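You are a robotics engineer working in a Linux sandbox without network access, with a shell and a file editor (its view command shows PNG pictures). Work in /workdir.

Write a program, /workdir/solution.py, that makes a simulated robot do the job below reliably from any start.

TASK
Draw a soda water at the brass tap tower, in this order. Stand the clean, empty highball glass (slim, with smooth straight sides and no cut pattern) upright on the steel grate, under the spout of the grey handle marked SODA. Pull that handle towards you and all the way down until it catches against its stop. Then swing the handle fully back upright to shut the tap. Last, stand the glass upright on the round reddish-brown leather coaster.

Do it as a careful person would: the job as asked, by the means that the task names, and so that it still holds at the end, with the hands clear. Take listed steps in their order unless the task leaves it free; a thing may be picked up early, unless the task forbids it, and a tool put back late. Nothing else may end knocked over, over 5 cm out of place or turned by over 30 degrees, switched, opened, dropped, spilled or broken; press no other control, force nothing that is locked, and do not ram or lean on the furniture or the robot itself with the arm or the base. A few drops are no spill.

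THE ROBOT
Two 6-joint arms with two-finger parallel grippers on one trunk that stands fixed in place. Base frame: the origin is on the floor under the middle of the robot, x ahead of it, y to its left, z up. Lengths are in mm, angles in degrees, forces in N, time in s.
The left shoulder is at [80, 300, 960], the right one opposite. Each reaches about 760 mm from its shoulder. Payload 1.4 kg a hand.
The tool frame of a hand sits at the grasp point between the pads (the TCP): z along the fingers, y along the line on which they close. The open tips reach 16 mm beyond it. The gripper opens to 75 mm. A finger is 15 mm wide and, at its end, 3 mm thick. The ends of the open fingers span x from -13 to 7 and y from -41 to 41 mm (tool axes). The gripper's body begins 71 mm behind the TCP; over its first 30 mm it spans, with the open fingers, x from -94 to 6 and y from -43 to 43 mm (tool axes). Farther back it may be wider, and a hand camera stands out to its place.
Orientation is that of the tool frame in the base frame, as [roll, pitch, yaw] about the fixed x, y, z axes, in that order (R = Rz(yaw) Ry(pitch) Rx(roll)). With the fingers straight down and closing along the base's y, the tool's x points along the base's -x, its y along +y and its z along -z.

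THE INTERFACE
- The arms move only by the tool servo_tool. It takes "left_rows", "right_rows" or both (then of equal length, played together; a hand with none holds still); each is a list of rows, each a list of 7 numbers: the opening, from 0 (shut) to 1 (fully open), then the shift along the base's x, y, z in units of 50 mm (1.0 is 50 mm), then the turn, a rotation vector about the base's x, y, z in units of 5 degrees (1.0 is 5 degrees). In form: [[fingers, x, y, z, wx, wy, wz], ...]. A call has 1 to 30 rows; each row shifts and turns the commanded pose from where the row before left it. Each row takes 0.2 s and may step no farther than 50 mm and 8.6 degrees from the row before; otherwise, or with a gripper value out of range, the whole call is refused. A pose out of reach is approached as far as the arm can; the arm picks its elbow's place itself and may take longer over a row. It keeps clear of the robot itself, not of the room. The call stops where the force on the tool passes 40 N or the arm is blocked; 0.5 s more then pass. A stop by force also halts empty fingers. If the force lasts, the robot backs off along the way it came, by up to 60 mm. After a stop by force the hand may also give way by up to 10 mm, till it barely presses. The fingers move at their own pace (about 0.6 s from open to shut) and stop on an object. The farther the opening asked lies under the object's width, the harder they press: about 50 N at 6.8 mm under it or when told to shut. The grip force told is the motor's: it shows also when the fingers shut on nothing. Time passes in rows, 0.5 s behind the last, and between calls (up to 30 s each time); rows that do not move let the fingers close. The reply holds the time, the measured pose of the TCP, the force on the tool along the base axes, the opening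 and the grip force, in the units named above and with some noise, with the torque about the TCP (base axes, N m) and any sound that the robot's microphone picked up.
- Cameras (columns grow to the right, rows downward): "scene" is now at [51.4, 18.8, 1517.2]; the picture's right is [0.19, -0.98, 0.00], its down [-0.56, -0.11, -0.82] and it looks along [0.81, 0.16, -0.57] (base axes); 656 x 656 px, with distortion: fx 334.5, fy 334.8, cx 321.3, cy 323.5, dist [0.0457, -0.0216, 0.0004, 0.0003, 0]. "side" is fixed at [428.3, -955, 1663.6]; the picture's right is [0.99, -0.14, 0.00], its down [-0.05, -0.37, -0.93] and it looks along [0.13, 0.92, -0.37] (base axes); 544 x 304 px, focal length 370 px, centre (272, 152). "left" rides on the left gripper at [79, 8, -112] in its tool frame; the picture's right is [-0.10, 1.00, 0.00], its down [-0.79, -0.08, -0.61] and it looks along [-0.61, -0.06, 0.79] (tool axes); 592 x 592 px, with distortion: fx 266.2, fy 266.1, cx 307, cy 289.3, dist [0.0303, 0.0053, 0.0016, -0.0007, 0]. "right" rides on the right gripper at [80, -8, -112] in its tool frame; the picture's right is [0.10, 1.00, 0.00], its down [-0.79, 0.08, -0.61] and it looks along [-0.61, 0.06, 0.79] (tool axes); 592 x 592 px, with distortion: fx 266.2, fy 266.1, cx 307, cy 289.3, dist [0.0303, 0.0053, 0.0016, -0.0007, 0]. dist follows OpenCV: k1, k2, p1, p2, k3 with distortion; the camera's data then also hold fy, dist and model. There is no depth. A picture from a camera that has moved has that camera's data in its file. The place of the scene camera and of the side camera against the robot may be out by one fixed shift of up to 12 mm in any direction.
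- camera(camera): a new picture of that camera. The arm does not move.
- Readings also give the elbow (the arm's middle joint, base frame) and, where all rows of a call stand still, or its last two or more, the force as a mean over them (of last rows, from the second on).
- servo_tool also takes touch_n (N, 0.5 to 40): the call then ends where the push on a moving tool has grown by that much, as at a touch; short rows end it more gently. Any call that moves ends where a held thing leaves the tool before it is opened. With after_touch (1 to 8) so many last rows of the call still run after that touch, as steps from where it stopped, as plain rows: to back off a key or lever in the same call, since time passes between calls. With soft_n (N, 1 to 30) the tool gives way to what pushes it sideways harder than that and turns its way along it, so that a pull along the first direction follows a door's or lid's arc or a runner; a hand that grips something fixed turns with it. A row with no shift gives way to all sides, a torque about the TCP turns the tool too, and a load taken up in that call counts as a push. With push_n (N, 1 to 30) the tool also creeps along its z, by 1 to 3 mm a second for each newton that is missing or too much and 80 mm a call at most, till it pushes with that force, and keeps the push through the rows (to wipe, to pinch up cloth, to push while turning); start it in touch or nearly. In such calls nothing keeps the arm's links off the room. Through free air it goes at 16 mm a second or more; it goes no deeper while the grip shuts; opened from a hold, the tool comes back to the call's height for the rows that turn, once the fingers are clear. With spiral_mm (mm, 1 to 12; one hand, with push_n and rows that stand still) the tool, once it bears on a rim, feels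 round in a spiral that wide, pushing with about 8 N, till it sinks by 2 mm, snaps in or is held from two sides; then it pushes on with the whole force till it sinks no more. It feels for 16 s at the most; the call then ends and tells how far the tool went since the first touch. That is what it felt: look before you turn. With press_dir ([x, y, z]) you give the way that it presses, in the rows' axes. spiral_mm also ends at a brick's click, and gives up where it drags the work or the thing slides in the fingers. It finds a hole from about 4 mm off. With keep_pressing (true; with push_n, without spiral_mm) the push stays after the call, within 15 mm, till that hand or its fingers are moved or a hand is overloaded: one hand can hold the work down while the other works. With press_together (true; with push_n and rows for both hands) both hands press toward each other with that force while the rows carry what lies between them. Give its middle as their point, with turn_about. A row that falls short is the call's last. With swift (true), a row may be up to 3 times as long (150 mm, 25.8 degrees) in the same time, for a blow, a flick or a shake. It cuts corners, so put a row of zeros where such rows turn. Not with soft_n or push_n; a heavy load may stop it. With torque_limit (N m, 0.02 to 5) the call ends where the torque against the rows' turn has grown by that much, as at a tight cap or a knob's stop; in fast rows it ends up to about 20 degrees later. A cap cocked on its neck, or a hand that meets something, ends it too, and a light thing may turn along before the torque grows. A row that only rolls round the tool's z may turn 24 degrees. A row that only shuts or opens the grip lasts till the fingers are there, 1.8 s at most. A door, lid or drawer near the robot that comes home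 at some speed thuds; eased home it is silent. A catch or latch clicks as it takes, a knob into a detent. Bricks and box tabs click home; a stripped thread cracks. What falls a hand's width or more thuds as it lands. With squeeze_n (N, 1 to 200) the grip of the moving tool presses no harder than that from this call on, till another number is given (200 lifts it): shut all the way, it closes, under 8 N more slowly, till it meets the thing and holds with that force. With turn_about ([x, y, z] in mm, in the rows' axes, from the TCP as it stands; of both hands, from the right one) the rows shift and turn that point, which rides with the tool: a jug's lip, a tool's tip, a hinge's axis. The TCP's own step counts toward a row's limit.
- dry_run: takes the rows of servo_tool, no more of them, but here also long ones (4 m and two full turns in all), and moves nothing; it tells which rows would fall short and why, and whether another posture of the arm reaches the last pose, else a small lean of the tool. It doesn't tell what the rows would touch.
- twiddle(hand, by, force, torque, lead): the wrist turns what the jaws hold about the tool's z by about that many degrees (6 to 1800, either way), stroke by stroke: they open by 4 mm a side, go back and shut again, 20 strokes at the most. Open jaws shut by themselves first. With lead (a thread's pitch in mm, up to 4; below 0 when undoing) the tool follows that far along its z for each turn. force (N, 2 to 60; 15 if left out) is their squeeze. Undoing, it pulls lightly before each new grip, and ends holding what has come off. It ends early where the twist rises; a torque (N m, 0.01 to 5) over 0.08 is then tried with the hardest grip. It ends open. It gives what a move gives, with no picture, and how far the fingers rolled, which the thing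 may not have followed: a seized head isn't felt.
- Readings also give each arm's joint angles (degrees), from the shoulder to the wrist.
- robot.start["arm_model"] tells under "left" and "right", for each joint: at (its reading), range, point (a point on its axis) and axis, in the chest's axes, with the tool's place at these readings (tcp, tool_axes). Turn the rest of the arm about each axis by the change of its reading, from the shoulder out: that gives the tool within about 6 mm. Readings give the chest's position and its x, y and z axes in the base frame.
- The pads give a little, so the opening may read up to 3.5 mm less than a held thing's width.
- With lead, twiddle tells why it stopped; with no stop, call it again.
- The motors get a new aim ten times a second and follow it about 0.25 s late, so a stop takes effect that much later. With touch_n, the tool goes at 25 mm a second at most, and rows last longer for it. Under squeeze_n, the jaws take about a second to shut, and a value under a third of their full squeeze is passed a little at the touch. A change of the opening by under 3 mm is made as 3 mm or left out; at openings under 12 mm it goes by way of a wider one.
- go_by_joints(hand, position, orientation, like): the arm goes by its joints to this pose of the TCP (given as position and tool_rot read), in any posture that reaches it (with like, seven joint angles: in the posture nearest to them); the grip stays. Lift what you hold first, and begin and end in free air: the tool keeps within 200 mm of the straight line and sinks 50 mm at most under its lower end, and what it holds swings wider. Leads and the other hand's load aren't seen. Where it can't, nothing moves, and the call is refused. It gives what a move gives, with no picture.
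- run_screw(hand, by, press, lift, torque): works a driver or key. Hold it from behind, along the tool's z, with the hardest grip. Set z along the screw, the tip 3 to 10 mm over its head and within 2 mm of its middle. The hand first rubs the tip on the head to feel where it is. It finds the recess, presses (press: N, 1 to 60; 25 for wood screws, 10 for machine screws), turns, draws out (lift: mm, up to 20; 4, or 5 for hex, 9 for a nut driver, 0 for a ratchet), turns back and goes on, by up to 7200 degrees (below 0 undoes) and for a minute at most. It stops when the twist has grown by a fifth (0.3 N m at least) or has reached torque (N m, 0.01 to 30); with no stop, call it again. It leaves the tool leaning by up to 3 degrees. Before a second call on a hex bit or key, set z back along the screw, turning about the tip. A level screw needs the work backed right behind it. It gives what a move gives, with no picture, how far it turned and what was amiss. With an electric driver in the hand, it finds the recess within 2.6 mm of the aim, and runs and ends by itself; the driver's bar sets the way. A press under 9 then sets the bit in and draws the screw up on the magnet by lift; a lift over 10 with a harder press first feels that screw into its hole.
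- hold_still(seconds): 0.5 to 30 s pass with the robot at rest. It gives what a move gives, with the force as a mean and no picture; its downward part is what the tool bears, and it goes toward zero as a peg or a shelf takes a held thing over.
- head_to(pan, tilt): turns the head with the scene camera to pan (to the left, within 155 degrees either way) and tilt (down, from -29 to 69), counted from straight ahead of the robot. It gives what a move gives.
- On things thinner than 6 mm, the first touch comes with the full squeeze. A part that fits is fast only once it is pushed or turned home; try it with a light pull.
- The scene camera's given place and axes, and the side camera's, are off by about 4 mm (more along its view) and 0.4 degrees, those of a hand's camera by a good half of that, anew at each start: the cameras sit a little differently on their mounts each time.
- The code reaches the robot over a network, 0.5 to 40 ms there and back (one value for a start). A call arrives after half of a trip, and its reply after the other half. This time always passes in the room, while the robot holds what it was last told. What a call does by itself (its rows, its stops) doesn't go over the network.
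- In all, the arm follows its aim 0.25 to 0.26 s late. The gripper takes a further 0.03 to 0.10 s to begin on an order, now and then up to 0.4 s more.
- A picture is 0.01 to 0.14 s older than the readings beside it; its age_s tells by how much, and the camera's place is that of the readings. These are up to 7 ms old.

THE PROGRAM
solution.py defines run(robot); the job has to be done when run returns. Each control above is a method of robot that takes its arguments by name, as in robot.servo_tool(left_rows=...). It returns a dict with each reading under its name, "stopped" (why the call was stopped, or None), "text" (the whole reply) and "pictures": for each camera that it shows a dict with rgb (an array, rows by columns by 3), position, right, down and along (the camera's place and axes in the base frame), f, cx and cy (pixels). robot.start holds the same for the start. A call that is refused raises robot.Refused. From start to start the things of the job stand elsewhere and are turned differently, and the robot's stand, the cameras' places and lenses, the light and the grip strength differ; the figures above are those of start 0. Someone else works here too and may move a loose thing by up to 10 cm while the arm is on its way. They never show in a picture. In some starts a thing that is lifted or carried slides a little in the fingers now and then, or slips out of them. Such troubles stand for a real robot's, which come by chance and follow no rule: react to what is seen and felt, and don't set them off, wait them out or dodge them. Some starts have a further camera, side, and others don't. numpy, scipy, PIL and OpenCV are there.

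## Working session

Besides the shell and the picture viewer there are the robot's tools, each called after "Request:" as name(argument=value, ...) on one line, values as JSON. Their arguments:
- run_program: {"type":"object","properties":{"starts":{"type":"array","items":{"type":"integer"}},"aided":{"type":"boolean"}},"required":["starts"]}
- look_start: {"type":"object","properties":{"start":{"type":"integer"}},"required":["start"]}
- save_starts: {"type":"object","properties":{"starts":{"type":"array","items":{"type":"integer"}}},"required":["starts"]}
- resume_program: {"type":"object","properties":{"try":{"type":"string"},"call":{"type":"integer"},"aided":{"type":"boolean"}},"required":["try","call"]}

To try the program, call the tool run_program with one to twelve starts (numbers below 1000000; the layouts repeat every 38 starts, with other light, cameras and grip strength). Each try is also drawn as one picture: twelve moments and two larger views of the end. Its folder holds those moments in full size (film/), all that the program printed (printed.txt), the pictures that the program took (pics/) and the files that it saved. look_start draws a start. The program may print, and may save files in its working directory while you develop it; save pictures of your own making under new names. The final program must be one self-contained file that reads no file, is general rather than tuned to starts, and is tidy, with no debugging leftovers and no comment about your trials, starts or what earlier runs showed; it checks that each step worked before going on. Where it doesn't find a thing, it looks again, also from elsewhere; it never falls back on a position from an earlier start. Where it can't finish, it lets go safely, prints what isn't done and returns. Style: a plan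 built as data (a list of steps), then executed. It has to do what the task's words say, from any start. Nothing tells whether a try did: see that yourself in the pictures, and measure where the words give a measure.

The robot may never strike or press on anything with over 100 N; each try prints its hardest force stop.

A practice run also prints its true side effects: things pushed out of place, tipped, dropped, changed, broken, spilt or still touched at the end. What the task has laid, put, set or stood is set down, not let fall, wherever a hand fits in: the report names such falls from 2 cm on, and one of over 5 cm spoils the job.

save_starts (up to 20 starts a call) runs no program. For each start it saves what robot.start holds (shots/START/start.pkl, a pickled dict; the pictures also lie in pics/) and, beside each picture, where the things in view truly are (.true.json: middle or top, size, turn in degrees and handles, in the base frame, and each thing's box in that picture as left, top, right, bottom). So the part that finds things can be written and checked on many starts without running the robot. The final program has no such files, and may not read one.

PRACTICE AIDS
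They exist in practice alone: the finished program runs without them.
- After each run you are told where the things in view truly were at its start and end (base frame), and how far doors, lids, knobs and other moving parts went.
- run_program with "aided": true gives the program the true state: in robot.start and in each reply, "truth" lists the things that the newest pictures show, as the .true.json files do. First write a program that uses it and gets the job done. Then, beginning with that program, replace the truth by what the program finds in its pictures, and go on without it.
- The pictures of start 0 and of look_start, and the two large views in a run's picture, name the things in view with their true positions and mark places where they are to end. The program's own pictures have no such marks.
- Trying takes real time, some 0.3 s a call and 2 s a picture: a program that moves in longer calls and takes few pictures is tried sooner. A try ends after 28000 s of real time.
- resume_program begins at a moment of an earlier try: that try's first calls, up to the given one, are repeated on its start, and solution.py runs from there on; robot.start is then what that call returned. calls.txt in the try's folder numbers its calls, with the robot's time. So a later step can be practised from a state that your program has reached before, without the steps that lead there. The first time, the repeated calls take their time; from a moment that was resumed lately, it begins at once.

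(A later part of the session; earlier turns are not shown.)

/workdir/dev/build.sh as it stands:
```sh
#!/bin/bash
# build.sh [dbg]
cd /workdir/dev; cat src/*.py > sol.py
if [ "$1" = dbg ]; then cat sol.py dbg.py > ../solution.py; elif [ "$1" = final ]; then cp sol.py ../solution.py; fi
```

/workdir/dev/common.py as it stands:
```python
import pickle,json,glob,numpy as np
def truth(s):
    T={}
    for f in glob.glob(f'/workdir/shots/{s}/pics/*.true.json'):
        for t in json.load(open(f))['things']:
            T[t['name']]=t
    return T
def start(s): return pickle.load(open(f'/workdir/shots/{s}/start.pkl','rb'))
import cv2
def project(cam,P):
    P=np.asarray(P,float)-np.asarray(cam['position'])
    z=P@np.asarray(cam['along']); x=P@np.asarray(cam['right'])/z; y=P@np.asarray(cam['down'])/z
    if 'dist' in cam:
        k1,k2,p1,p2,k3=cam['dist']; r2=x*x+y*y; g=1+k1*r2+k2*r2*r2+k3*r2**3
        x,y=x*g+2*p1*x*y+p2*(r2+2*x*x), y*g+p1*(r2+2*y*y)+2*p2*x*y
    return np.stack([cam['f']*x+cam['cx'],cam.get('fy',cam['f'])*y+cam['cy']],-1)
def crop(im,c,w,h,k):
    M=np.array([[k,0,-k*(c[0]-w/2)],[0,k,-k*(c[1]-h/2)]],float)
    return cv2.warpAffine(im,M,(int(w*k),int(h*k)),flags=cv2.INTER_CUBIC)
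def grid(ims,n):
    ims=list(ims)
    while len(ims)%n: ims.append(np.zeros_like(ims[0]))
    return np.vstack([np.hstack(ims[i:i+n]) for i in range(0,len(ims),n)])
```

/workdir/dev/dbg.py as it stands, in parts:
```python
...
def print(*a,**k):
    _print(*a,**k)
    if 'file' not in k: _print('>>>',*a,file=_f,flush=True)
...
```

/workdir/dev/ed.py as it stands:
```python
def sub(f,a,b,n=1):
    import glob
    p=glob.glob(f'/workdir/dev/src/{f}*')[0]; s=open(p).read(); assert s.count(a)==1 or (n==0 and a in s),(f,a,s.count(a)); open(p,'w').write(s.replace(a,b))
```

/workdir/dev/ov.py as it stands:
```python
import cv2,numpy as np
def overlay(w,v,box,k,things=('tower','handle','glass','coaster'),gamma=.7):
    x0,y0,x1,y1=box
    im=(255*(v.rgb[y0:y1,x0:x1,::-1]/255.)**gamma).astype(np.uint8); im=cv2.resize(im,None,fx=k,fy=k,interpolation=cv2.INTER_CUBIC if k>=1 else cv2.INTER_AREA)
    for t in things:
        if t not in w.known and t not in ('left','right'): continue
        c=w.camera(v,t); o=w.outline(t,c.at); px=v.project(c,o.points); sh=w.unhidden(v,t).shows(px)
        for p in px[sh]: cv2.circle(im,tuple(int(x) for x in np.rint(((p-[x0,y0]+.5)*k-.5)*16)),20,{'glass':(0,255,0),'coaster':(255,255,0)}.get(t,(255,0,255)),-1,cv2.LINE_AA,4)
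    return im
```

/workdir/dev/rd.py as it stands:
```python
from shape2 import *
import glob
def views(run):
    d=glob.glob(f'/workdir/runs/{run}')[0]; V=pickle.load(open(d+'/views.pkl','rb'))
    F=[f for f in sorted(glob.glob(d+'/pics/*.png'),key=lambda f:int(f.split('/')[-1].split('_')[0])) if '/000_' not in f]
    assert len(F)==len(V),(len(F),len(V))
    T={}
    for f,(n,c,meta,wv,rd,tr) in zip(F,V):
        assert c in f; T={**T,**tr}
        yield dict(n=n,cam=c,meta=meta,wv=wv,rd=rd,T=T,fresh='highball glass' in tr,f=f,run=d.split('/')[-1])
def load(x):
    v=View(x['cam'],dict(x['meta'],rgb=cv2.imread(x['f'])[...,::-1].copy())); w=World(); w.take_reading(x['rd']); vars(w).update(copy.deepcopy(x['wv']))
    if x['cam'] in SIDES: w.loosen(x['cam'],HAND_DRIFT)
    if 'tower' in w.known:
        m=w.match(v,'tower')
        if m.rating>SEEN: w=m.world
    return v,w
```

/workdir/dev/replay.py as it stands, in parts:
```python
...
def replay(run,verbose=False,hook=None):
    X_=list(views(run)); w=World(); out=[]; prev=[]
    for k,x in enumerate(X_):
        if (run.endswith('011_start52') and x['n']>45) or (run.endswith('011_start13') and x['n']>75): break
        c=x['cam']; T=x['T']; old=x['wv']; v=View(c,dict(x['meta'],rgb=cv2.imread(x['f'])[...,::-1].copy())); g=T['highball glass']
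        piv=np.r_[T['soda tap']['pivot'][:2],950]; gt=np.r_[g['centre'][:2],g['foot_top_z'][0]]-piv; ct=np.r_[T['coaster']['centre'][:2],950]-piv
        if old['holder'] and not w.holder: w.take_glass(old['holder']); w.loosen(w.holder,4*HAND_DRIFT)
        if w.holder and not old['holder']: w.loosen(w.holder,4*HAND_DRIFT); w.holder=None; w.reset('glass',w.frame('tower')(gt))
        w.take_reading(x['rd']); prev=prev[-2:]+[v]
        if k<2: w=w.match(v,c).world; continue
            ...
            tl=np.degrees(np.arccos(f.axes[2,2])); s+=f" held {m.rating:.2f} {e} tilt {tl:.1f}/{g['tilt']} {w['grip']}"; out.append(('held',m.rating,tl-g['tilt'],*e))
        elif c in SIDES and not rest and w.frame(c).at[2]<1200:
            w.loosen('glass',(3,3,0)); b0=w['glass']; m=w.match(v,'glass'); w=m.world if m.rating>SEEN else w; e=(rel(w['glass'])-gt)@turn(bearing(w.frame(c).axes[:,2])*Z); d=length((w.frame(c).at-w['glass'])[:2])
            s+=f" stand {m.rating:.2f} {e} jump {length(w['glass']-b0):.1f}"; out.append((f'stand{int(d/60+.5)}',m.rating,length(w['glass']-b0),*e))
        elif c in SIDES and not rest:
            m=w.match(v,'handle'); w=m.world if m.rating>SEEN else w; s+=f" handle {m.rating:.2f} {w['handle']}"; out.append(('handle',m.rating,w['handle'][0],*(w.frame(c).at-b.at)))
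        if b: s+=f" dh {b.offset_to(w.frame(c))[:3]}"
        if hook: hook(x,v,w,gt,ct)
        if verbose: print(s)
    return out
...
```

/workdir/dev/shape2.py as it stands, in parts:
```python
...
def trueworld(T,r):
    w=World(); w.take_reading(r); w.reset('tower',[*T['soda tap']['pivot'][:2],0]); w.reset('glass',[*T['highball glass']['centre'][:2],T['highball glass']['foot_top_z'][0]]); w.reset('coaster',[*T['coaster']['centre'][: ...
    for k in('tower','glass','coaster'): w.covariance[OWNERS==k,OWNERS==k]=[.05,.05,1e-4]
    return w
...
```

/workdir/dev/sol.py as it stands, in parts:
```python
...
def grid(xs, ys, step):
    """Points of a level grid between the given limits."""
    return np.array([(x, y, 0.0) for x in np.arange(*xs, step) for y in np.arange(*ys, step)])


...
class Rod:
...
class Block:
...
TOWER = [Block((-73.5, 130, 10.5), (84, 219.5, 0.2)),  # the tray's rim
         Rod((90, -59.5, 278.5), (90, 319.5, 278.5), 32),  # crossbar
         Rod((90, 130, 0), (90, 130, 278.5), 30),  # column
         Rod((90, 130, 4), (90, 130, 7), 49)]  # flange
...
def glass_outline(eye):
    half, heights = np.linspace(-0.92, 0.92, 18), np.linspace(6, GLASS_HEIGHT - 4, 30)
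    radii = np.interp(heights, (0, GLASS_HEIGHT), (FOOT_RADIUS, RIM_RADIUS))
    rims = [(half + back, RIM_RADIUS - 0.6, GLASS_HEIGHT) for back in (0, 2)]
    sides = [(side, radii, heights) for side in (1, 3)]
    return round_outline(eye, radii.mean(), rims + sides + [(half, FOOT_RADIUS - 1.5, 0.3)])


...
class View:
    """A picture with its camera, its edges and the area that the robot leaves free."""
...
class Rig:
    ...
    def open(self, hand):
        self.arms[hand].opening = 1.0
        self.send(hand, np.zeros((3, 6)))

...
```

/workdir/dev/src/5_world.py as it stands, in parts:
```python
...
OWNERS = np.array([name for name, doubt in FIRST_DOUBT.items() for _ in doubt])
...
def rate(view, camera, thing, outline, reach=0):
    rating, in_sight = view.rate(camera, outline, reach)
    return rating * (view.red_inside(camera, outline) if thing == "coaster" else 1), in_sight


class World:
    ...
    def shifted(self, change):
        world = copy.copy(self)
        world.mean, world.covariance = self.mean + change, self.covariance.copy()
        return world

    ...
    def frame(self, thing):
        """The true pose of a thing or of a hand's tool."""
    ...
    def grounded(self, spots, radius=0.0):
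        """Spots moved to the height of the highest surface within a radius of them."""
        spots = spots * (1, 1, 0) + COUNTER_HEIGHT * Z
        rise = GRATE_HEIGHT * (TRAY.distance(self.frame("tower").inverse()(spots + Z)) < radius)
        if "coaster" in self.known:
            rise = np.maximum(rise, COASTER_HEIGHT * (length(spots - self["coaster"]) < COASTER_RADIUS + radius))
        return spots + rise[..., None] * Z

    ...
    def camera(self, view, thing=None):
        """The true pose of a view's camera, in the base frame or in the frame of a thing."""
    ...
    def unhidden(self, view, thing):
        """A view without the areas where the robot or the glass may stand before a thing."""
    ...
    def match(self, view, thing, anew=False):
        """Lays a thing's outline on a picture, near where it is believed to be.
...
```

```bash
cd /workdir/dev; python3 - <<'E'
from ed import sub
sub('5','''            spots = self.grounded(self.frame("tower")(grid((-250, 260), (-500, 120), 4)))
''','''            spots = self.forgetting(thing).grounded(self.frame("tower")(grid((-250, 260), (-500, 120), 4)))
''')
sub('5','''    def loosen(''','''    def forgetting(self, thing):
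        world = copy.copy(self)
        world.known -= {thing}
        return world

    def loosen(''')
E
./build.sh dbg; sed -i 's/        if verbose: print(s)/        print(s,file=lf,flush=True)/; s/^    X_=list(views(run));/    lf=open(f"\/tmp\/rp_{run}.txt","w"); X_=list(views(run));/' replay.py; OMP_NUM_THREADS=1 timeout 500 python3 replay.py '01[01]_*'; grep -H stand /tmp/rp_* | cut -c9-
```

```text
carry coaster  30 r [0.11 0.11 0.24] 2nd [0.05 0.13 0.18] mean [-4.4  0.3 -0. ] sd [1.8 1.3 0. ] max [6.7 3.2 0. ]
handle         24 r [0.34 0.36 0.4 ] 2nd [-1.1   0.04  0.46] mean [ 0.5  1.2 -0.7] sd [1.5 2.1 0.8] max [5.3 6.4 2.2]
held           64 r [0.22 0.24 0.3 ] 2nd [-3.85 -0.3   3.06] mean [-3.1 -0.7 -0.5] sd [2.7 2.4 2.2] max [ 8.6 11.1  5.5]
look coaster   33 r [0.22 0.37 0.64] 2nd [0.   0.04 0.15] mean [-4.6 -0.2  0. ] sd [1.6 0.8 0. ] max [7.3 2.7 0. ]
look glass     33 r [0.22 0.27 0.31] 2nd [0.11 0.13 0.32] mean [-3.  -0.2  0.2] sd [3.5 1.  0.2] max [18.8  3.3  1. ]
stand0         13 r [0.21 0.23 0.28] 2nd [0.21 1.01 1.96] mean [-2.9 -0.7  0. ] sd [1.7 3.7 0.3] max [ 5.5 11.   0.6]
stand1         13 r [0.24 0.25 0.28] 2nd [0.73 1.78 6.56] mean [-2.7 -0.5  0.1] sd [1.5 3.8 0.2] max [ 4.1 11.5  0.7]
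stand2         16 r [0.23 0.24 0.3 ] 2nd [0.92 2.29 8.36] mean [-2.9 -1.3  0.2] sd [2.  3.4 0.2] max [6.  9.7 0.8]
two glass      9 r [0.23 0.23 0.24] 2nd [0.13 0.14 0.17] mean [-2.1  0.   0.3] sd [2.7 1.7 0.3] max [5.1 4.6 0.9]
010_start8.txt:12 right T0.36 stand 0.37 [-4.1  1.7  0.1] jump 2.5 dh [-2.4  2.9 -1.6]
010_start8.txt:15 right T0.36 stand 0.34 [-4.1  2.7  0.1] jump 1.3 dh [-0.2 -0.8  0.8]
010_start8.txt:19 right T0.32 stand 0.28 [-3.1  2.4  0.1] jump 0.9 dh [ 0.4 -0.2  1.1]
010_start8.txt:75 right T0.41 stand 0.28 [-4.3  1.9  0.1] jump 2.4 dh [0.  0.5 2. ]
010_start8.txt:79 right T0.38 stand 0.26 [-3.9  2.3  0. ] jump 1.2 dh [ 1.3 -1.3 -0.3]
010_start8.txt:82 right T0.39 stand 0.21 [-5.3  2.8 -0.1] jump 1.6 dh [ 0.1 -0.3 -1.3]
011_start13.txt:14 left T0.49 stand 0.28 [-3.7 -9.7  0.4] jump 8.4 dh [ 2.8 -5.2 -2.9]
011_start13.txt:18 left T0.37 stand 0.30 [ -0.9 -11.5   0.3] jump 2.8 dh [ 1.  -1.4 -0.4]
011_start13.txt:21 left T0.47 stand 0.28 [ -0.2 -11.    0.2] jump 0.9 dh [ 1.2  0.  -0.9]
011_start28.txt:14 left T0.47 stand 0.33 [-3.  -1.2  0.1] jump 1.2 dh [-4.3 -4.  -8.3]
011_start28.txt:18 left T0.00 stand 0.32 [-1.9 -3.3  0.1] jump 2.4 dh [-0.   0.6 -1.4]
011_start28.txt:21 left T0.00 stand 0.33 [-2.7 -4.9  0.1] jump 1.7 dh [ 0.4  0.4 -0.8]
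011_start28.txt:82 left T0.38 stand 0.35 [-2.3 -1.4  0. ] jump 0.9 dh [-1.5 -1.4 -1.7]
011_start28.txt:85 left T0.39 stand 0.25 [-2.7 -2.3 -0. ] jump 1.2 dh [0.8 1.1 1. ]
011_start28.txt:88 left T0.43 stand 0.30 [-1.7 -1.1 -0.2] jump 1.0 dh [1.2 0.8 0.1]
011_start38.txt:14 left T0.43 stand 0.25 [-4.7 -0.6 -0.1] jump 1.8 dh [  1.8   6.3 -11.5]
011_start38.txt:18 left T0.45 stand 0.28 [-4.  -0.6 -0.3] jump 0.7 dh [-0.5 -0.1 -0.2]
011_start38.txt:23 left T0.31 stand 0.32 [-2.8 -0.8 -0.4] jump 0.8 dh [2.  0.2 0.2]
011_start38.txt:103 left T0.40 stand 0.23 [ 3.2 -0.   0.3] jump 4.1 dh [-1.9 -1.4 -0.1]
011_start38.txt:106 left T0.37 stand 0.24 [-3.6 -1.1  0.2] jump 6.6 dh [-0.2 -0.3  0.3]
011_start38.txt:109 left T0.39 stand 0.24 [-5.4 -1.2  0.2] jump 1.8 dh [-0.  -0.   0.5]
011_start38.txt:134 right T0.36 stand 0.32 [-3.6 -0.2 -0.1] jump 1.9 dh [-0.6  1.6 -1.1]
011_start38.txt:139 right T0.34 stand 0.27 [-3.2  0.9 -0.3] jump 1.5 dh [-0.1 -0.9 -0.8]
011_start38.txt:142 right T0.30 stand 0.28 [-2.1 -0.3 -0.4] jump 1.6 dh [-0.  -0.4 -0.5]
011_start4.txt:14 left T0.38 stand 0.31 [-3.8 -0.2  0.1] jump 2.4 dh [ 1.4  1.2 -3.1]
011_start4.txt:19 left T0.32 stand 0.29 [-2.7  2.5  0.1] jump 3.3 dh [ 0.3 -1.6  0.3]
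011_start4.txt:22 left T0.22 stand 0.23 [-2.3  2.6  0.1] jump 0.7 dh [-0.5  0.1  0.1]
011_start4.txt:80 right T0.40 stand 0.29 [-1.9  3.2  0.1] jump 1.5 dh [-0.3 -3.  -4. ]
011_start4.txt:85 right T0.40 stand 0.29 [-3.8  2.7  0.1] jump 1.8 dh [ 0.  -0.1  0.7]
011_start4.txt:90 right T0.41 stand 0.28 [-5.5  2.2 -0. ] jump 1.8 dh [-0.7  0.5  0.1]
011_start4.txt:142 right T0.53 stand 0.23 [-3.2 -0.3  0.2] jump 1.0 dh [-0.9 -0.4 -4.3]
011_start4.txt:146 right T0.00 stand 0.28 [ 1.4 -0.9  0.1] jump 4.6 dh [-0.5  0.7  2.6]
011_start4.txt:151 right T0.00 stand 0.27 [-0.3 -2.   0.1] jump 2.0 dh [0.3 0.3 1.7]
011_start52.txt:14 left T0.37 stand 0.33 [-2.3 -6.9  0.5] jump 5.4 dh [ 6.2 -1.9 -3.4]
011_start52.txt:27 left T0.37 stand 0.34 [-0.6 -5.8  0.4] jump 4.9 dh [ 3.3  0.3 -2.2]
011_start52.txt:40 left T0.43 stand 0.34 [-1.6 -3.4  0.3] jump 2.1 dh [ 1.1  1.9 -1.4]
011_start72.txt:14 left T0.35 stand 0.30 [-6.  -0.7  0.2] jump 3.0 dh [ 1.6 -2.2 -7.5]
011_start72.txt:18 left T0.36 stand 0.31 [-2.5 -0.9  0.1] jump 2.9 dh [ 0.7  0.8 -0.5]
011_start72.txt:21 left T0.33 stand 0.24 [-2.4 -0.7  0. ] jump 0.2 dh [ 1.6 -0.   1.3]
011_start72.txt:158 right T0.37 stand 0.27 [-4.   2.2  0.8] jump 1.7 dh [-1.  -3.3 -3.6]
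011_start72.txt:163 right T0.35 stand 0.27 [-3.5  3.   0.7] jump 1.1 dh [ 0.5 -0.1 -0.2]
011_start72.txt:167 right T0.35 stand 0.23 [-3.8  3.4  0.6] jump 0.6 dh [ 0.5 -0.4 -0.7]
```

```bash
cd /workdir/dev; cat shape2.out | tail -4; sed -n 40,70p shape2.py; cat > t_bias.py <<'E'
from rd import *
R=[]
for s in range(38):
    S=start(s);T=truth(s); v=View('scene',S['pictures']['scene']); w=trueworld(T,S); w=w.match(v,'tower').world; r=list(w['scene'])
    for t in('glass','coaster'):
        w2=w.shifted(0); w2.loosen(t,(4,4,0)); m=w2.match(v,t,anew=True); r+=list((m.world[t]-w[t])[:2]) if m.in_sight>.8 else [np.nan]*2
    R.append(r)
np.set_printoptions(precision=2);print(np.nanmean(R,0),np.nanstd(R,0),sep='\n')
E
OMP_NUM_THREADS=1 python3 t_bias.py; python3 - <<'E'
from rd import *
D=pickle.load(open('err.pkl','rb'));o=[]
for run,n in(('011_start13',14),('011_start13',33),('010_start8',12),('011_start28',82)):
    x=[x for x in views(run) if x['n']==n][0]; d=[d for d in D if d['run']==run and d['n']==n][0]
    v=View(x['cam'],dict(x['meta'],rgb=cv2.imread(x['f'])[...,::-1].copy())); w=trueworld(x['T'],x['rd']); h=x['cam']
    w.mean[OWNERS==h]=d['e']; w.mean[OWNERS==h+' mount']=x['wv']['mean'][-6:].reshape(2,3)[int(h=='right')]
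    o+=[overlay(w,v,(0,0,592,280),1.6,('tower','coaster'))[::-1,::-1]]
cv2.imwrite('m.png',mont(o,2))
E
```

```text
{'hx': 10.87, 'hy': 15.92, 'hh': 54.92, 'hz': 82.62, 'hr': 5.57, 'bx': 89.45, 'bz': 279.33, 'br': 32.12, 'bh': 189.22, 'cr': 29.44, 'fr': 45.8, 'fh': 9.97, 'tx0': -158.3, 'tx1': 11.45, 'tw': 219.6, 'sr': 7.68, 'sz': 280.75, 'sb': -35.28, 'sx': -67.22, 'st': 224.44, 'gf': 29.63, 'gr': 32.46, 'gw': 0.71, 'gh': 145.44, 'gb': 28.14, 'gz': 0.71, 'kr': 45.77, 'k0': 2.61, 'k1': 3.56} [33.4 41.6 28.5] [32.6 19.1 18.5] [ 0.  23.  23.9 24.7 25.4 25.5 25.6 25.6]
{'hx': 10.73, 'hy': 15.89, 'hh': 54.78, 'hz': 83.05, 'hr': 5.27, 'bx': 89.28, 'bz': 279.83, 'br': 32.15, 'bh': 189.2, 'cr': 29.76, 'fr': 45.05, 'fh': 10.07, 'tx0': -157.13, 'tx1': 12.61, 'tw': 219.26, 'sr': 7.33, 'sz': 281.59, 'sb': -33.34, 'sx': -65.93, 'st': 224.78, 'gf': 29.7, 'gr': 32.48, 'gw': 0.61, 'gh': 145.9, 'gb': 27.52, 'gz': 0.69, 'kr': 45.7, 'k0': 3.27, 'k1': 3.99} [33.9 41.7 29.4] [34.3 20.4 18.9] [ 0.  25.9 26.2 26.6 27.  27.2 27.5 27.5]
{'hx': 10.66, 'hy': 15.87, 'hh': 54.71, 'hz': 83.46, 'hr': 5.12, 'bx': 89.27, 'bz': 280.27, 'br': 32.16, 'bh': 189.14, 'cr': 29.81, 'fr': 44.6, 'fh': 10.48, 'tx0': -156.4, 'tx1': 13.8, 'tw': 219.01, 'sr': 6.94, 'sz': 282.53, 'sb': -31.38, 'sx': -65.13, 'st': 225.19, 'gf': 29.69, 'gr': 32.49, 'gw': 0.55, 'gh': 146.45, 'gb': 27.01, 'gz': 0.83, 'kr': 45.57, 'k0': 3.73, 'k1': 4.54} [34.2 41.8 29.4] [34.8 20.6 19.2] [ 0.  26.  26.6 26.9 27.3 27.3 27.5 27.9]
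{'hx': 10.65, 'hy': 15.85, 'hh': 54.65, 'hz': 83.92, 'hr': 5.04, 'bx': 89.34, 'bz': 280.68, 'br': 32.19, 'bh': 189.13, 'cr': 29.8, 'fr': 44.48, 'fh': 10.79, 'tx0': -155.88, 'tx1': 14.78, 'tw': 218.84, 'sr': 6.52, 'sz': 283.52, 'sb': -29.78, 'sx': -64.52, 'st': 225.48, 'gf': 29.78, 'gr': 32.51, 'gw': 0.53, 'gh': 146.9, 'gb': 26.6, 'gz': 0.9, 'kr': 45.7, 'k0': 4.16, 'k1': 4.9} [34.6 41.7 29.4] [35.  21.1 19.7] [ 0.  25.8 26.6 26.8 27.2 27.4 27.6 28. ]
        rr=[]
        for t in('tower','coaster','glass'): m=w.match(v,t); rr.append(m.rating); w=m.world if m.rating>.12 else w
        R.append(rr)
        if name!='scene': W[i]=w[name]
        if rr[0]<.2: continue
        J=[];ms=[];wt=[]
        for t in('tower','coaster','glass'):
            setp(P); x=resid(w,v,t)
            if x is None: continue
            c,px,n,ac,m_,w_=x; S=np.zeros((len(px),len(P)))
            for j,k in enumerate(keys):
                if {'g':'glass','k':'coaster'}.get(k[0],'tower')!=t: continue
                setp({**P,k:P[k]+.5}); q,an=v.trace(c,w.outline(t,c.at)); n2=np.c_[-np.sin(an),np.cos(an)]; near=(length(px[:,None]-q)+20*(1-n@n2.T)).argmin(1)
                S[:,j]=np.sum((q[near]-px)*unit(n+n2[near]+1e-9),1)/.5*(length(q[near]-px)<3)
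            J.append(np.c_[ac,S]);ms.append(m_);wt.append(w_)
        J=np.vstack(J);ms=np.concatenate(ms);wt=np.concatenate(wt); H=J.T*wt@J; g=J.T@(wt*ms)
        F=1/np.array([4,4,4,.3,.3,.3] if name=='scene' else [9,9,9,3,3,3])**2; H[:6,:6]+=np.diag(F)
        if name=='scene': g[:6]-=F*w['scene']
        K=H[6:,:6]@np.linalg.inv(H[:6,:6]); A+=H[6:,6:]-K@H[:6,6:]; b+=g[6:]-K@g[:6]
    d=np.linalg.solve(A,b)*1.3
    P={k:round(float(P[k]+x),2) for k,x in zip(keys,d)}; R=np.array(R); print(P,R[:38].mean(0)*100,R[38:].mean(0)*100,np.sort(R[38:,0])[:8]*100,flush=True)
  pickle.dump((P,W),open('shape2.pkl','wb'))
[-1.54  1.37  3.09  0.03  0.05 -0.07  0.22  0.32 -2.91  0.68]
[2.61 2.56 2.85 0.17 0.14 0.14 3.07 0.92 1.95 0.87]
```

View /workdir/dev/m.png

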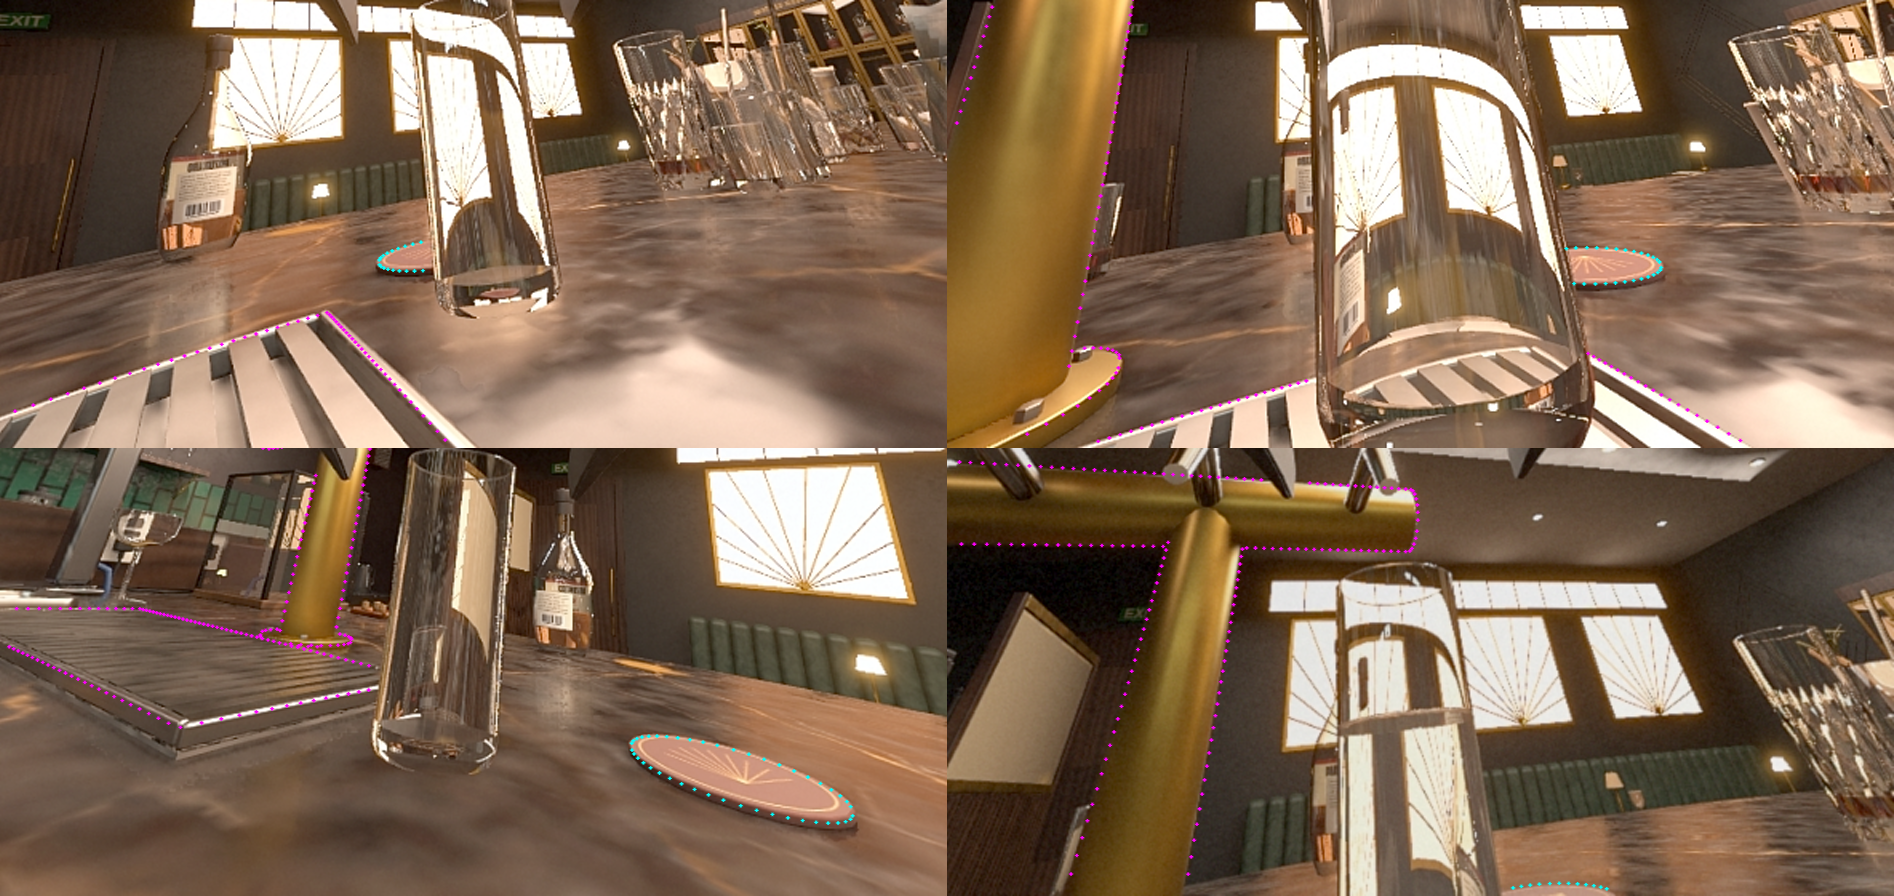

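```bash
cd /workdir/dev; cat > t_bias.py <<'E'
from rd import *
from multiprocessing import Pool
V=[(-73.5,10.5,84,219.5,278.5),(-73.5,12,84,219,278.5),(-75,12,83.5,218.5,278.5),(-75,12,83.5,218.5,280),(-73.5,12,83.5,218.5,280),(-72,12,83.5,218.5,280),(-70,12,83.5,218.5,280)]
def f(s):
    S=start(s);T=truth(s); v=View('scene',S['pictures']['scene']); R=[]
    for cx,z,hx,hy,bz in V:
        sol.TOWER[0]=Block((cx,130,z),(hx,hy,.2)); sol.TOWER[1]=Rod((90,-59.5,bz),(90,319.5,bz),32)
        w=trueworld(T,S); m=w.match(v,'tower'); w=m.world; r=[m.rating*100]+list(w['scene'])
        for t in('glass','coaster'):
            w2=w.shifted(0); w2.loosen(t,(4,4,0)); m=w2.match(v,t,anew=True); r+=list((m.world[t]-w[t])[:2]) if m.in_sight>.8 else [np.nan]*2
        R.append(r)
    return R
R=np.array(Pool(2).map(f,range(38)))
np.set_printoptions(precision=2);print(np.nanmedian(R,0),np.nanstd(R,0),sep='\n')
E
OMP_NUM_THREADS=1 timeout 500 python3 t_bias.py; python3 - <<'E'
import json
from common import *
T=truth(8)
print(T['soda tap'],T['coaster'],T['highball glass'],sep='\n')
E
```

```text
[[35.9  -1.59  0.79  3.06  0.03  0.06 -0.05  0.48  0.34 -2.74  0.65]
 [35.89 -0.63  0.91  2.51  0.04  0.03 -0.02  1.28  0.77 -1.93  1.33]
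 [35.55 -1.35  0.89  2.92  0.08  0.07 -0.07  0.33  0.69 -3.09  1.16]
 [35.04 -2.04  0.88  2.98  0.09  0.03 -0.09  0.33  0.59 -2.92  0.99]
 [35.28 -0.8   0.87  2.55  0.06 -0.   -0.03  1.68  0.84 -1.4   1.28]
 [35.25  0.35  0.98  2.15  0.03 -0.03  0.02  2.99  1.1   0.16  1.56]
 [35.49  1.83  1.15  1.54 -0.01 -0.08  0.09  4.59  1.43  2.08  1.91]]
[[1.75 2.61 2.56 2.85 0.17 0.14 0.14 3.07 0.92 1.95 0.87]
 [1.7  2.67 2.56 2.77 0.17 0.14 0.15 3.09 0.89 1.97 0.9 ]
 [1.73 2.64 2.56 2.88 0.17 0.13 0.15 2.99 0.9  1.95 0.89]
 [1.67 2.6  2.56 2.92 0.17 0.13 0.15 3.08 0.92 1.89 0.88]
 [1.66 2.65 2.55 2.83 0.17 0.14 0.14 3.12 0.91 1.93 0.91]
 [1.63 2.67 2.55 2.75 0.16 0.14 0.14 3.17 0.9  1.94 0.92]
 [1.58 2.69 2.55 2.65 0.16 0.14 0.14 3.25 0.88 1.99 0.96]]
{'name': 'soda tap', 'centre': [580.0, 120.0, 1324.0], 'handles': [[580.0, 120.0, 1340.0]], 'moves': 'turns', 'axis': [0.0, -1.0, 0.0], 'pivot': [580.0, 120.0, 1242.0], 'now': 0.0, 'shut_open': [0.0, 40.0]}
{'name': 'coaster', 'centre': [615.0, -152.0, 952.0], 'size': [94.0, 94.0, 4.0], 'yaw': -67.0, 'tilt': 0, 'foot_top_z': [950.0, 954.0], 'box': [35, 440, 47, 452]}
{'name': 'highball glass', 'centre': [515.0, -34.0, 1023.0], 'size': [66.0, 63.0, 145.0], 'yaw': 176.0, 'tilt': 0, 'foot_top_z': [950.0, 1095.0], 'box': [-9, 377, 76, 506]}
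```

```bash
cd /workdir/dev; python3 - <<'E'
from ed import sub
sub('3','Block((-73.5, 130, 10.5), (84, 219.5, 0.2))','Block((-73, 130, 12), (84, 218.8, 0.2))')
sub('3','4.0, 45.5','4.0, 46.3')
sub('3','(2.0, 3.5, 3.5, 2.0)','(1.5, 3.2, 3.2, 1.5)')
E
./build.sh dbg; OMP_NUM_THREADS=1 timeout 500 python3 replay.py '01[01]_*'; grep -H -E "held" /tmp/rp_* | cut -c18-; grep -H -E " glass " /tmp/rp_* | cut -c18-| cut -d' ' -f1,4- | sed 's/dh.*//'
```

```text
carry coaster  30 r [0.11 0.11 0.25] 2nd [0.06 0.13 0.19] mean [-1.7  1.4  0. ] sd [3.  1.5 0. ] max [7.2 3.9 0.1]
handle         24 r [0.34 0.36 0.4 ] 2nd [-1.11 -0.01  0.43] mean [ 0.2  1.3 -0.9] sd [1.5 2.2 0.9] max [4.6 6.9 2.3]
held           64 r [0.22 0.25 0.31] 2nd [-3.25 -0.39  2.78] mean [-2.3 -0.7  0.7] sd [2.8 2.3 2. ] max [ 8.6 10.3  4.3]
look coaster   33 r [0.11 0.32 0.62] 2nd [0.   0.04 0.15] mean [-1.7  0.8  0. ] sd [2. 1. 0.] max [9.2 2.5 0.1]
look glass     33 r [0.   0.26 0.31] 2nd [0.1  0.14 0.32] mean [-1.5  0.4  0.2] sd [3.6 1.3 0.3] max [16.9  4.   1.1]
stand0         13 r [0.22 0.23 0.28] 2nd [0.12 0.98 1.82] mean [-1.7 -0.3  0.2] sd [1.5 3.3 0.3] max [4.7 9.8 1. ]
stand1         13 r [0.25 0.26 0.28] 2nd [0.59 1.54 3.07] mean [-1.6 -0.1  0.2] sd [1.4 3.3 0.3] max [5.4 9.9 1.1]
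stand2         16 r [0.22 0.25 0.31] 2nd [0.55 1.99 8.07] mean [-1.6 -0.7  0.2] sd [1.6 3.  0.2] max [5.6 8.5 1. ]
two glass      9 r [0.22 0.23 0.24] 2nd [0.11 0.13 0.16] mean [-0.7  0.8  0.3] sd [2.8 1.8 0.3] max [6.3 5.5 0.9]
8.txt:23 right T0.34 held 0.33 [ 1.  -0.7  2.4] tilt 4.8/2 [13.9  1.   6.8  0.1 97.2] dh [ 0.1  0.3 -2.9]
8.txt:27 right T0.26 held 0.32 [1.8 1.7 3.1] tilt 0.7/4 [13.8  0.9  5.9 -0.1 97.3] dh [-0.9  0.9  0.6]
8.txt:31 right T0.36 held 0.32 [1.9 1.  3.8] tilt 0.5/3 [13.7  0.8  6.1 -0.1 96.9] dh [-0.4  0.5 -1.2]
8.txt:34 right T0.38 held 0.34 [1.5 0.7 3.3] tilt 0.5/3 [13.7  0.8  5.8 -0.  96.9] dh [-0.8  0.3 -0.3]
8.txt:86 right T0.39 held 0.29 [-5.6  3.6 -1. ] tilt 2.7/2 [ 15.8  -0.4   9.4   1.  100.1] dh [-2.1  0.3 -2.9]
8.txt:92 right T0.29 held 0.32 [-5.6 -1.  -1.8] tilt 0.1/0 [ 16.5  -0.3   9.2   1.2 100.8] dh [ 1.2 -1.8 -1.6]
8.txt:97 right T0.32 held 0.36 [-3.3 -1.9 -2.2] tilt 0.6/1 [ 15.8  -0.3   9.3   1.  100.4] dh [ 2.8 -0.   0.8]
8.txt:103 right T0.37 held 0.36 [ 1.7 -1.2  1.8] tilt 3.4/5 [19.5 -0.   4.5  0.5 99.5] dh [ 0.4  0.2 -0.3]
8.txt:107 right T0.38 held 0.36 [ 2.7 -1.   1.9] tilt 0.4/1 [19.4  0.1  3.5  0.2 99. ] dh [ 0.3  0.2 -0.2]
13.txt:25 left T0.45 held 0.31 [  1.  -10.3  -1.2] tilt 1.0/1 [ 17.6  -0.3   9.4  -0.6 101.6] dh [-0.2 -0.  -0.7]
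13.txt:30 left T0.48 held 0.31 [-1.8 -8.5 -0.1] tilt 3.6/2 [ 15.8  -0.1  10.   -0.5 101.7] dh [-0.5  0.7 -0.8]
13.txt:33 left T0.43 held 0.27 [-0.3 -1.6 -0.5] tilt 2.7/1 [ 18.6  -0.5   8.9  -0.6 102.1] dh [-0.6  5.3 -0.3]
13.txt:38 left T0.43 held 0.28 [-3.  -1.5 -0.7] tilt 0.4/1 [ 16.3  -0.3   9.9  -0.6 102. ] dh [-0.7  0.7  0.7]
13.txt:40 left T0.40 held 0.28 [-5.4 -1.8  1.3] tilt 0.4/2 [ 15.7  -0.2  10.   -0.7 101.5] dh [-1.4 -0.3  1.2]
28.txt:25 left T0.00 held 0.34 [-1.6 -1.6  3.6] tilt 3.2/1 [15.1 -0.8  7.2 -0.  96.6] dh [ 0. -0.  0.]
28.txt:29 left T0.38 held 0.34 [-0.3 -1.8  4.2] tilt 2.2/1 [13.7 -0.7  7.9  0.1 97.4] dh [-0.1 -2.7  0.2]
28.txt:33 left T0.43 held 0.34 [-0.  -2.4  1.6] tilt 1.1/3 [15.4 -0.5  9.  -0.2 98. ] dh [-0.1 -0.  -2. ]
28.txt:38 left T0.39 held 0.31 [-2.6 -3.1  2.2] tilt 1.4/2 [14.6 -0.4  8.8 -0.3 98.3] dh [-1.9  1.   1.4]
28.txt:41 left T0.37 held 0.31 [-3.6 -4.   3.5] tilt 1.3/2 [14.3 -0.4  8.6 -0.4 98.2] dh [-1.   0.6  1. ]
28.txt:93 left T0.42 held 0.34 [-3.1 -0.  -0.7] tilt 3.2/1 [ -2.4  -0.4  -4.2  -0.5 121.6] dh [ 0.9 -0.6 -1.9]
28.txt:98 left T0.39 held 0.33 [-2.8 -1.2 -2.3] tilt 1.6/3 [ -1.1  -0.1  -3.7  -0.4 121.9] dh [-0.1  0.5  0. ]
28.txt:103 left T0.43 held 0.32 [-2.3 -1.2 -3.7] tilt 0.6/1 [ -1.2   0.   -3.7  -0.5 123.3] dh [0.9 0.2 0.1]
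28.txt:107 left T0.09 held 0.37 [-8.6  0.7  2.3] tilt 0.3/0 [ -1.    0.   -3.7  -0.5 123.3] dh [ 0.  0. -0.]
28.txt:112 left T0.37 held 0.36 [-3.6 -1.3 -0.8] tilt 0.5/1 [ -1.7  -0.1  -3.9  -0.6 122.3] dh [ 0.6  0.  -0.6]
38.txt:28 left T0.32 held 0.29 [-3.  -5.8 -0.5] tilt 0.9/0 [16.6  0.3  9.5  0.2 99.7] dh [ 0.9 -0.  -0.8]
38.txt:33 left T0.40 held 0.29 [ 0.2 -1.6 -2.2] tilt 1.5/2 [ 16.8   0.3   9.2   0.3 100.1] dh [-0.5 -0.9 -1.8]
38.txt:36 left T0.37 held 0.27 [-2.3 -1.1 -0.8] tilt 0.5/0 [ 16.5   0.2   9.2   0.4 100.4] dh [-2.1  0.1  1.7]
38.txt:39 left T0.34 held 0.24 [-4.6 -0.8  0.8] tilt 0.5/1 [16.4  0.3  9.4  0.3 99.8] dh [-2.3  1.6  1.2]
38.txt:43 left T0.34 held 0.28 [-5.  -1.   0.7] tilt 0.7/0 [ 16.1   0.2   9.    0.4 100. ] dh [-0.8  2.  -0.4]
38.txt:113 left T0.38 held 0.25 [-6.6  0.6  4.3] tilt 3.7/1 [14.2  0.4  7.3  0.  97.6] dh [-3.9  1.7 -0.4]
38.txt:116 left T0.39 held 0.25 [-6.  -0.1  1.3] tilt 0.6/3 [15.4  0.3  8.4  0.  99.4] dh [0.5 0.2 0.8]
38.txt:120 left T0.32 held 0.30 [-6.   0.8  1.8] tilt 0.1/1 [16.   0.1  8.5  0.2 99.6] dh [ 0.   0.8 -0.3]
38.txt:122 left T0.34 held 0.29 [-5.6  0.8  1.7] tilt 0.3/1 [16.2 -0.1  8.5  0.1 99.6] dh [ 0.4 -0.7  0.3]
38.txt:146 right T0.31 held 0.28 [-1.8  1.6 -0.7] tilt 0.4/0 [ 17.4   0.6   9.1   0.9 100.2] dh [-1.7  1.1 -1. ]
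38.txt:152 right T0.31 held 0.33 [-5.5 -1.3 -0.1] tilt 2.0/1 [16.2  0.3 10.   1.  99.9] dh [-0.8 -3.2  1. ]
38.txt:158 right T0.45 held 0.35 [-4.3 -1.2  0.3] tilt 0.4/1 [16.4  0.3  8.9  1.  99.9] dh [ 0.8  0.7 -0.5]
38.txt:161 right T0.00 held 0.34 [-4.2 -1.   0.2] tilt 0.9/1 [16.2  0.2  8.6  1.  99.7] dh [ 0. -0. -0.]
38.txt:166 right T0.00 held 0.35 [-4.5 -1.6  1.9] tilt 0.6/1 [15.9  0.1  8.9  1.  99.9] dh [-0.  0.  0.]
4.txt:26 left T0.17 held 0.29 [0.  1.8 2.6] tilt 0.9/0 [  4.4   0.2   6.9  -0.2 114.1] dh [-0.   0.1  0. ]
4.txt:31 left T0.39 held 0.27 [ 1.6 -0.4 -0.3] tilt 1.4/0 [  3.9   0.1   6.1  -0.3 113.4] dh [ 1.  -1.9 -3.8]
4.txt:34 left T0.32 held 0.24 [ 2.9 -0.8  2. ] tilt 0.6/2 [  3.3   0.2   5.5  -0.1 111.5] dh [ 1.  -0.   0.3]
4.txt:37 left T0.37 held 0.22 [4.4 0.1 2.4] tilt 3.0/2 [  6.5  -0.    6.   -0.2 109.1] dh [-0.2  0.8 -0.4]
4.txt:39 left T0.36 held 0.23 [ 5.  -1.2  2.5] tilt 0.5/1 [  6.9  -0.2   5.1  -0.2 108.9] dh [0.2 1.2 0.8]
4.txt:96 right T0.29 held 0.28 [-4.6  2.4 -1. ] tilt 1.1/1 [16.7  0.2  8.9  0.8 98.9] dh [-0.9 -1.3 -3.3]
4.txt:102 right T0.23 held 0.31 [-3.7 -1.2 -2.4] tilt 1.5/1 [18.   0.2  8.1  1.  99.7] dh [ 0.  -0.1 -2.2]
4.txt:108 right T0.29 held 0.34 [-4.8 -0.8 -1.5] tilt 2.5/1 [16.1 -0.   9.2  1.  99.3] dh [ 2.3 -0.8  0.2]
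4.txt:114 right T0.42 held 0.32 [-2.5 -1.9 -0.9] tilt 1.1/1 [16.6  0.1  8.3  1.1 98.9] dh [ 0.5  0.4 -0.7]
4.txt:120 right T0.00 held 0.35 [-3.4 -0.4 -2. ] tilt 0.2/2 [15.6 -0.   8.3  1.1 98. ] dh [-0. -0. -0.]
4.txt:125 right T0.00 held 0.34 [-2.6 -1.3 -0.7] tilt 0.7/1 [15.8 -0.1  8.1  1.  98.4] dh [-0. -0. -0.]
4.txt:129 right T0.00 held 0.34 [-3.8 -0.1 -2.1] tilt 0.4/2 [16.  -0.1  8.3  1.1 98.5] dh [ 0. -0. -0.]
4.txt:157 right T0.00 held 0.31 [-3.   0.9  1.2] tilt 1.2/0 [ 18.5  -0.1  14.4   0.8 106. ] dh [ 0.1 -0.2  0.1]
4.txt:163 right T0.00 held 0.30 [-3.2  3.9  2.1] tilt 2.4/1 [ 18.5  -0.1  14.4   0.8 105.7] dh [ 0. -0.  0.]
4.txt:166 right T0.00 held 0.30 [-3.5  3.3  3. ] tilt 2.4/2 [ 17.9  -0.1  13.9   0.9 105.3] dh [ 0. -0.  0.]
72.txt:27 left T0.28 held 0.30 [-2.  -2.8  3.2] tilt 1.8/1 [  8.4  -0.4   7.1   0.  107.6] dh [ 1. -0. -1.]
72.txt:32 left T0.37 held 0.22 [-0.6 -1.3  3.8] tilt 2.3/5 [ 10.3  -0.3   5.6   0.2 109.1] dh [-1.3  2.3 -1.6]
72.txt:37 left T0.39 held 0.26 [0.9 0.6 0.5] tilt 0.5/2 [ 10.8  -0.4   5.5   0.2 111.5] dh [-0.2 -1.7 -1.1]
72.txt:41 left T0.38 held 0.24 [0.3 0.2 1.6] tilt 0.5/3 [ 10.9  -0.3   5.1   0.2 110.8] dh [-0.6  0.3  0. ]
72.txt:46 left T0.37 held 0.26 [-0.9  0.1  2.5] tilt 1.0/2 [ 10.4  -0.4   5.4   0.3 110.2] dh [-0.4  0.1  0.6]
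72.txt:50 left T0.38 held 0.26 [-0.7  0.1  1.7] tilt 0.4/3 [ 10.4  -0.5   5.9   0.3 110.7] dh [ 0.2 -0.5  0.2]
72.txt:170 right T0.29 held 0.31 [-3.9  2.8  0.5] tilt 0.6/0 [ 11.   -0.6   9.    0.6 107.7] dh [-0.3 -1.5 -2.4]
72.txt:174 right T0.25 held 0.30 [-4.3  0.8  0.5] tilt 2.6/1 [  9.9  -0.6   7.7   0.7 106.6] dh [ 1.2 -0.2 -2.3]
72.txt:178 right T0.32 held 0.31 [-4.  -0.7 -2.1] tilt 0.5/2 [ 10.   -0.6   8.8   0.6 107.7] dh [ 2.4 -0.8 -1.1]
72.txt:181 right T0.32 held 0.35 [-4.4 -2.2 -1.3] tilt 1.2/3 [ 10.1  -0.5   8.8   0.7 107.3] dh [-0.1 -0.1  0.4]
72.txt:186 right T0.30 held 0.31 [-4.5  1.  -1. ] tilt 0.6/1 [ 10.1  -0.5   8.9   0.7 107.2] dh [ 0.9 -0.6  0. ]
8.txt:9 glass 0.46/0.11 [-0.6  0.4  0.2] coaster 0.54/0.04 [ 0.9  1.  -0. ] 
8.txt:42 glass 0.37/0.13 [-1.4 -0.2  0.2] coaster 0.59/0.01 [0.2 1.2 0. ] 
8.txt:51 glass 0.33/0.16 [-0.8  0.4  0.1] 
8.txt:72 glass 0.33/0.16 [-1.4  0.1  0.3] coaster 0.59/0.02 [0.4 1.4 0. ] 
8.txt:117 glass 0.40/0.22 [-2.1  0.5  0.1] coaster 0.34/0.02 [1.3 1.2 0. ] 
13.txt:11 glass 0.38/0.13 [-0.7 -0.   0.2] coaster 0.51/0.05 [-3.5 -0.9  0. ] 
13.txt:49 glass 0.29/0.13 [ 0.4 -1.3  0.2] coaster 0.66/0.02 [-3.5 -1.1  0. ] 
13.txt:62 glass 0.22/0.13 [ 0.5 -0.4 -0. ] 
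13.txt:72 glass 0.31/0.13 [ 1.6 -1.4  0.1] coaster 0.67/0.04 [-2.6 -1.4  0. ] 
28.txt:11 glass 0.34/0.13 [-1.4  1.3  0. ] coaster 0.66/0.06 [-2.1  0.   0. ] 
28.txt:50 glass 0.33/0.15 [-1.7 -1.5  0.2] coaster 0.62/0.03 [-1.8  1.   0. ] 
28.txt:59 glass 0.28/0.16 [-0.9 -0.2  0.2] 
28.txt:79 glass 0.32/0.16 [-1.4 -0.9  0.2] coaster 0.62/0.02 [-1.5  1.5  0. ] 
28.txt:124 glass 0.33/0.19 [-8.7 -0.4 -0.1] coaster 0.11/0.03 [-4.   1.1 -0. ] 
38.txt:11 glass 0.32/0.15 [-2.2 -0.7  0.1] coaster 0.66/0.07 [-2. -0.  0.] 
38.txt:53 glass 0.23/0.11 [ 4.9  4.  -0. ] coaster 0.67/0.02 [-2.3  0.   0. ] 
38.txt:59 glass 0.23/0.10 [0.3 2.9 0.1] coaster 0.66/0.06 [-3.1  0.7 -0. ] 
38.txt:67 glass 0.26/0.16 [1.3 3.  0.1] coaster 0.65/0.00 [-1.8  0.8  0. ] 
38.txt:80 glass 0.24/0.11 [ 6.3  5.5 -0.1] 
38.txt:100 glass 0.27/0.17 [0.5 1.4 0.1] coaster 0.66/0.04 [-1.7  0.8  0. ] 
38.txt:131 glass 0.36/0.11 [ 0.  -0.5  0.3] coaster 0.63/0.15 [-1.5  1.3  0. ] 
38.txt:179 glass 0.00/0.32 [-16.9   0.2  -0.1] coaster 0.28/0.09 [-9.2  1.3  0. ] 
4.txt:11 glass 0.31/0.17 [0.  0.4 0.2] coaster 0.62/0.03 [1.3 0.3 0. ] 
4.txt:48 glass 0.30/0.13 [-0.7  0.5  0.2] coaster 0.62/0.03 [ 1.1  1.  -0. ] 
4.txt:57 glass 0.26/0.13 [-0.1  1.6  0.2] 
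4.txt:77 glass 0.29/0.14 [-1.2  0.4  0.4] coaster 0.62/0.04 [1.2 1.4 0. ] 
4.txt:139 glass 0.29/0.29 [-1.2  2.   0. ] coaster 0.38/0.03 [0.1 2.  0. ] 
4.txt:177 glass 0.35/0.17 [-5.8  2.4  0.1] coaster 0.28/0.05 [-2.2  2.5  0. ] 
52.txt:11 glass 0.38/0.16 [ 2.6 -0.1 -0.1] coaster 0.69/0.05 [-2.2 -0.7  0. ] 
52.txt:24 glass 0.38/0.13 [ 1.5 -0.9  0.1] coaster 0.69/0.06 [-2.5 -0.6  0. ] 
52.txt:37 glass 0.39/0.14 [ 1.3 -0.9  0.1] coaster 0.67/0.06 [-2.5 -0.8 -0. ] 
72.txt:11 glass 0.26/0.16 [-4.8  0.7  0.1] coaster 0.62/0.05 [-2.1  1.3  0. ] 
72.txt:58 glass 0.27/0.13 [-1.3  0.2  0.3] coaster 0.62/0.03 [-1.9  1.5  0. ] 
72.txt:68 glass 0.24/0.14 [-2.4  0.1  0.1] 
72.txt:78 glass 0.28/0.11 [-0.5  0.1  0.3] coaster 0.61/0.03 [-1.3  0.8  0. ] 
72.txt:89 glass 0.24/0.14 [-2.4 -0.   0.4] 
72.txt:99 glass 0.28/0.13 [-1.8  0.4  0.7] coaster 0.61/0.04 [-2.4  1.7  0. ] 
72.txt:113 glass 0.24/0.13 [-3.5 -0.   0.7] 
72.txt:123 glass 0.28/0.12 [-0.9 -0.2  0.9] coaster 0.61/0.00 [-1.4  1.3  0. ] 
72.txt:136 glass 0.25/0.13 [-2.8 -0.1  0.9] 
72.txt:155 glass 0.30/0.12 [-1.8  0.   1.1] coaster 0.62/0.01 [-1.5  1.6  0.1] 
72.txt:199 glass 0.26/0.23 [-3.9  1.   0.1] coaster 0.31/0.04 [-1.4  2.3  0. ] 
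```

```bash
cd /workdir/dev; cat > t_held.py <<'E'
from replay import *
o=[]
def hook(x,v,w,gt,ct):
    if (x['run'][-2:],x['n']) in(('t8',27),('72',41),('t4',39)):
        g=w['grip']; w2=w.shifted(0); w2.mean[OWNERS=='grip']={'t8':[17.3,g[1],8.8,g[3],100.3],'72':[7.5,g[1],8,g[3],111.5],'t4':[6,g[1],8,g[3],113]}[x['run'][-2:]]
        for ww in (w,w2):
            c=ww.camera(v,'glass'); print(x['n'],ww['grip'],ww.unhidden(v,'glass').rate(c,glass_outline(c.at)))
            o.append(overlay(ww,v,(190,0,420,400),1.35,('glass',))[::-1,::-1])
        raise StopIteration
for r in('010_start8','011_start72','011_start4'):
    try: replay(r,hook=hook)
    except StopIteration: pass
cv2.imwrite('m.png',np.hstack(o))
E
OMP_NUM_THREADS=1 python3 t_held.py
```

```text
27 [13.8  0.9  5.9 -0.1 97.3] (np.float64(0.3112886380789205), np.float64(0.6403508771929824))
27 [ 17.3   0.9   8.8  -0.1 100.3] (np.float64(0.24646408432662387), np.float64(0.6228070175438597))
41 [ 10.9  -0.3   5.1   0.2 110.8] (np.float64(0.23513979723882955), np.float64(0.6228070175438597))
41 [  7.5  -0.3   8.    0.2 111.5] (np.float64(0.11515261380368248), np.float64(0.5964912280701754))
39 [  6.9  -0.2   5.1  -0.2 108.9] (np.float64(0.2216856363806728), np.float64(0.6842105263157895))
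39 [  6.   -0.2   8.   -0.2 113. ] (np.float64(0.18554889478711833), np.float64(0.6578947368421053))
```

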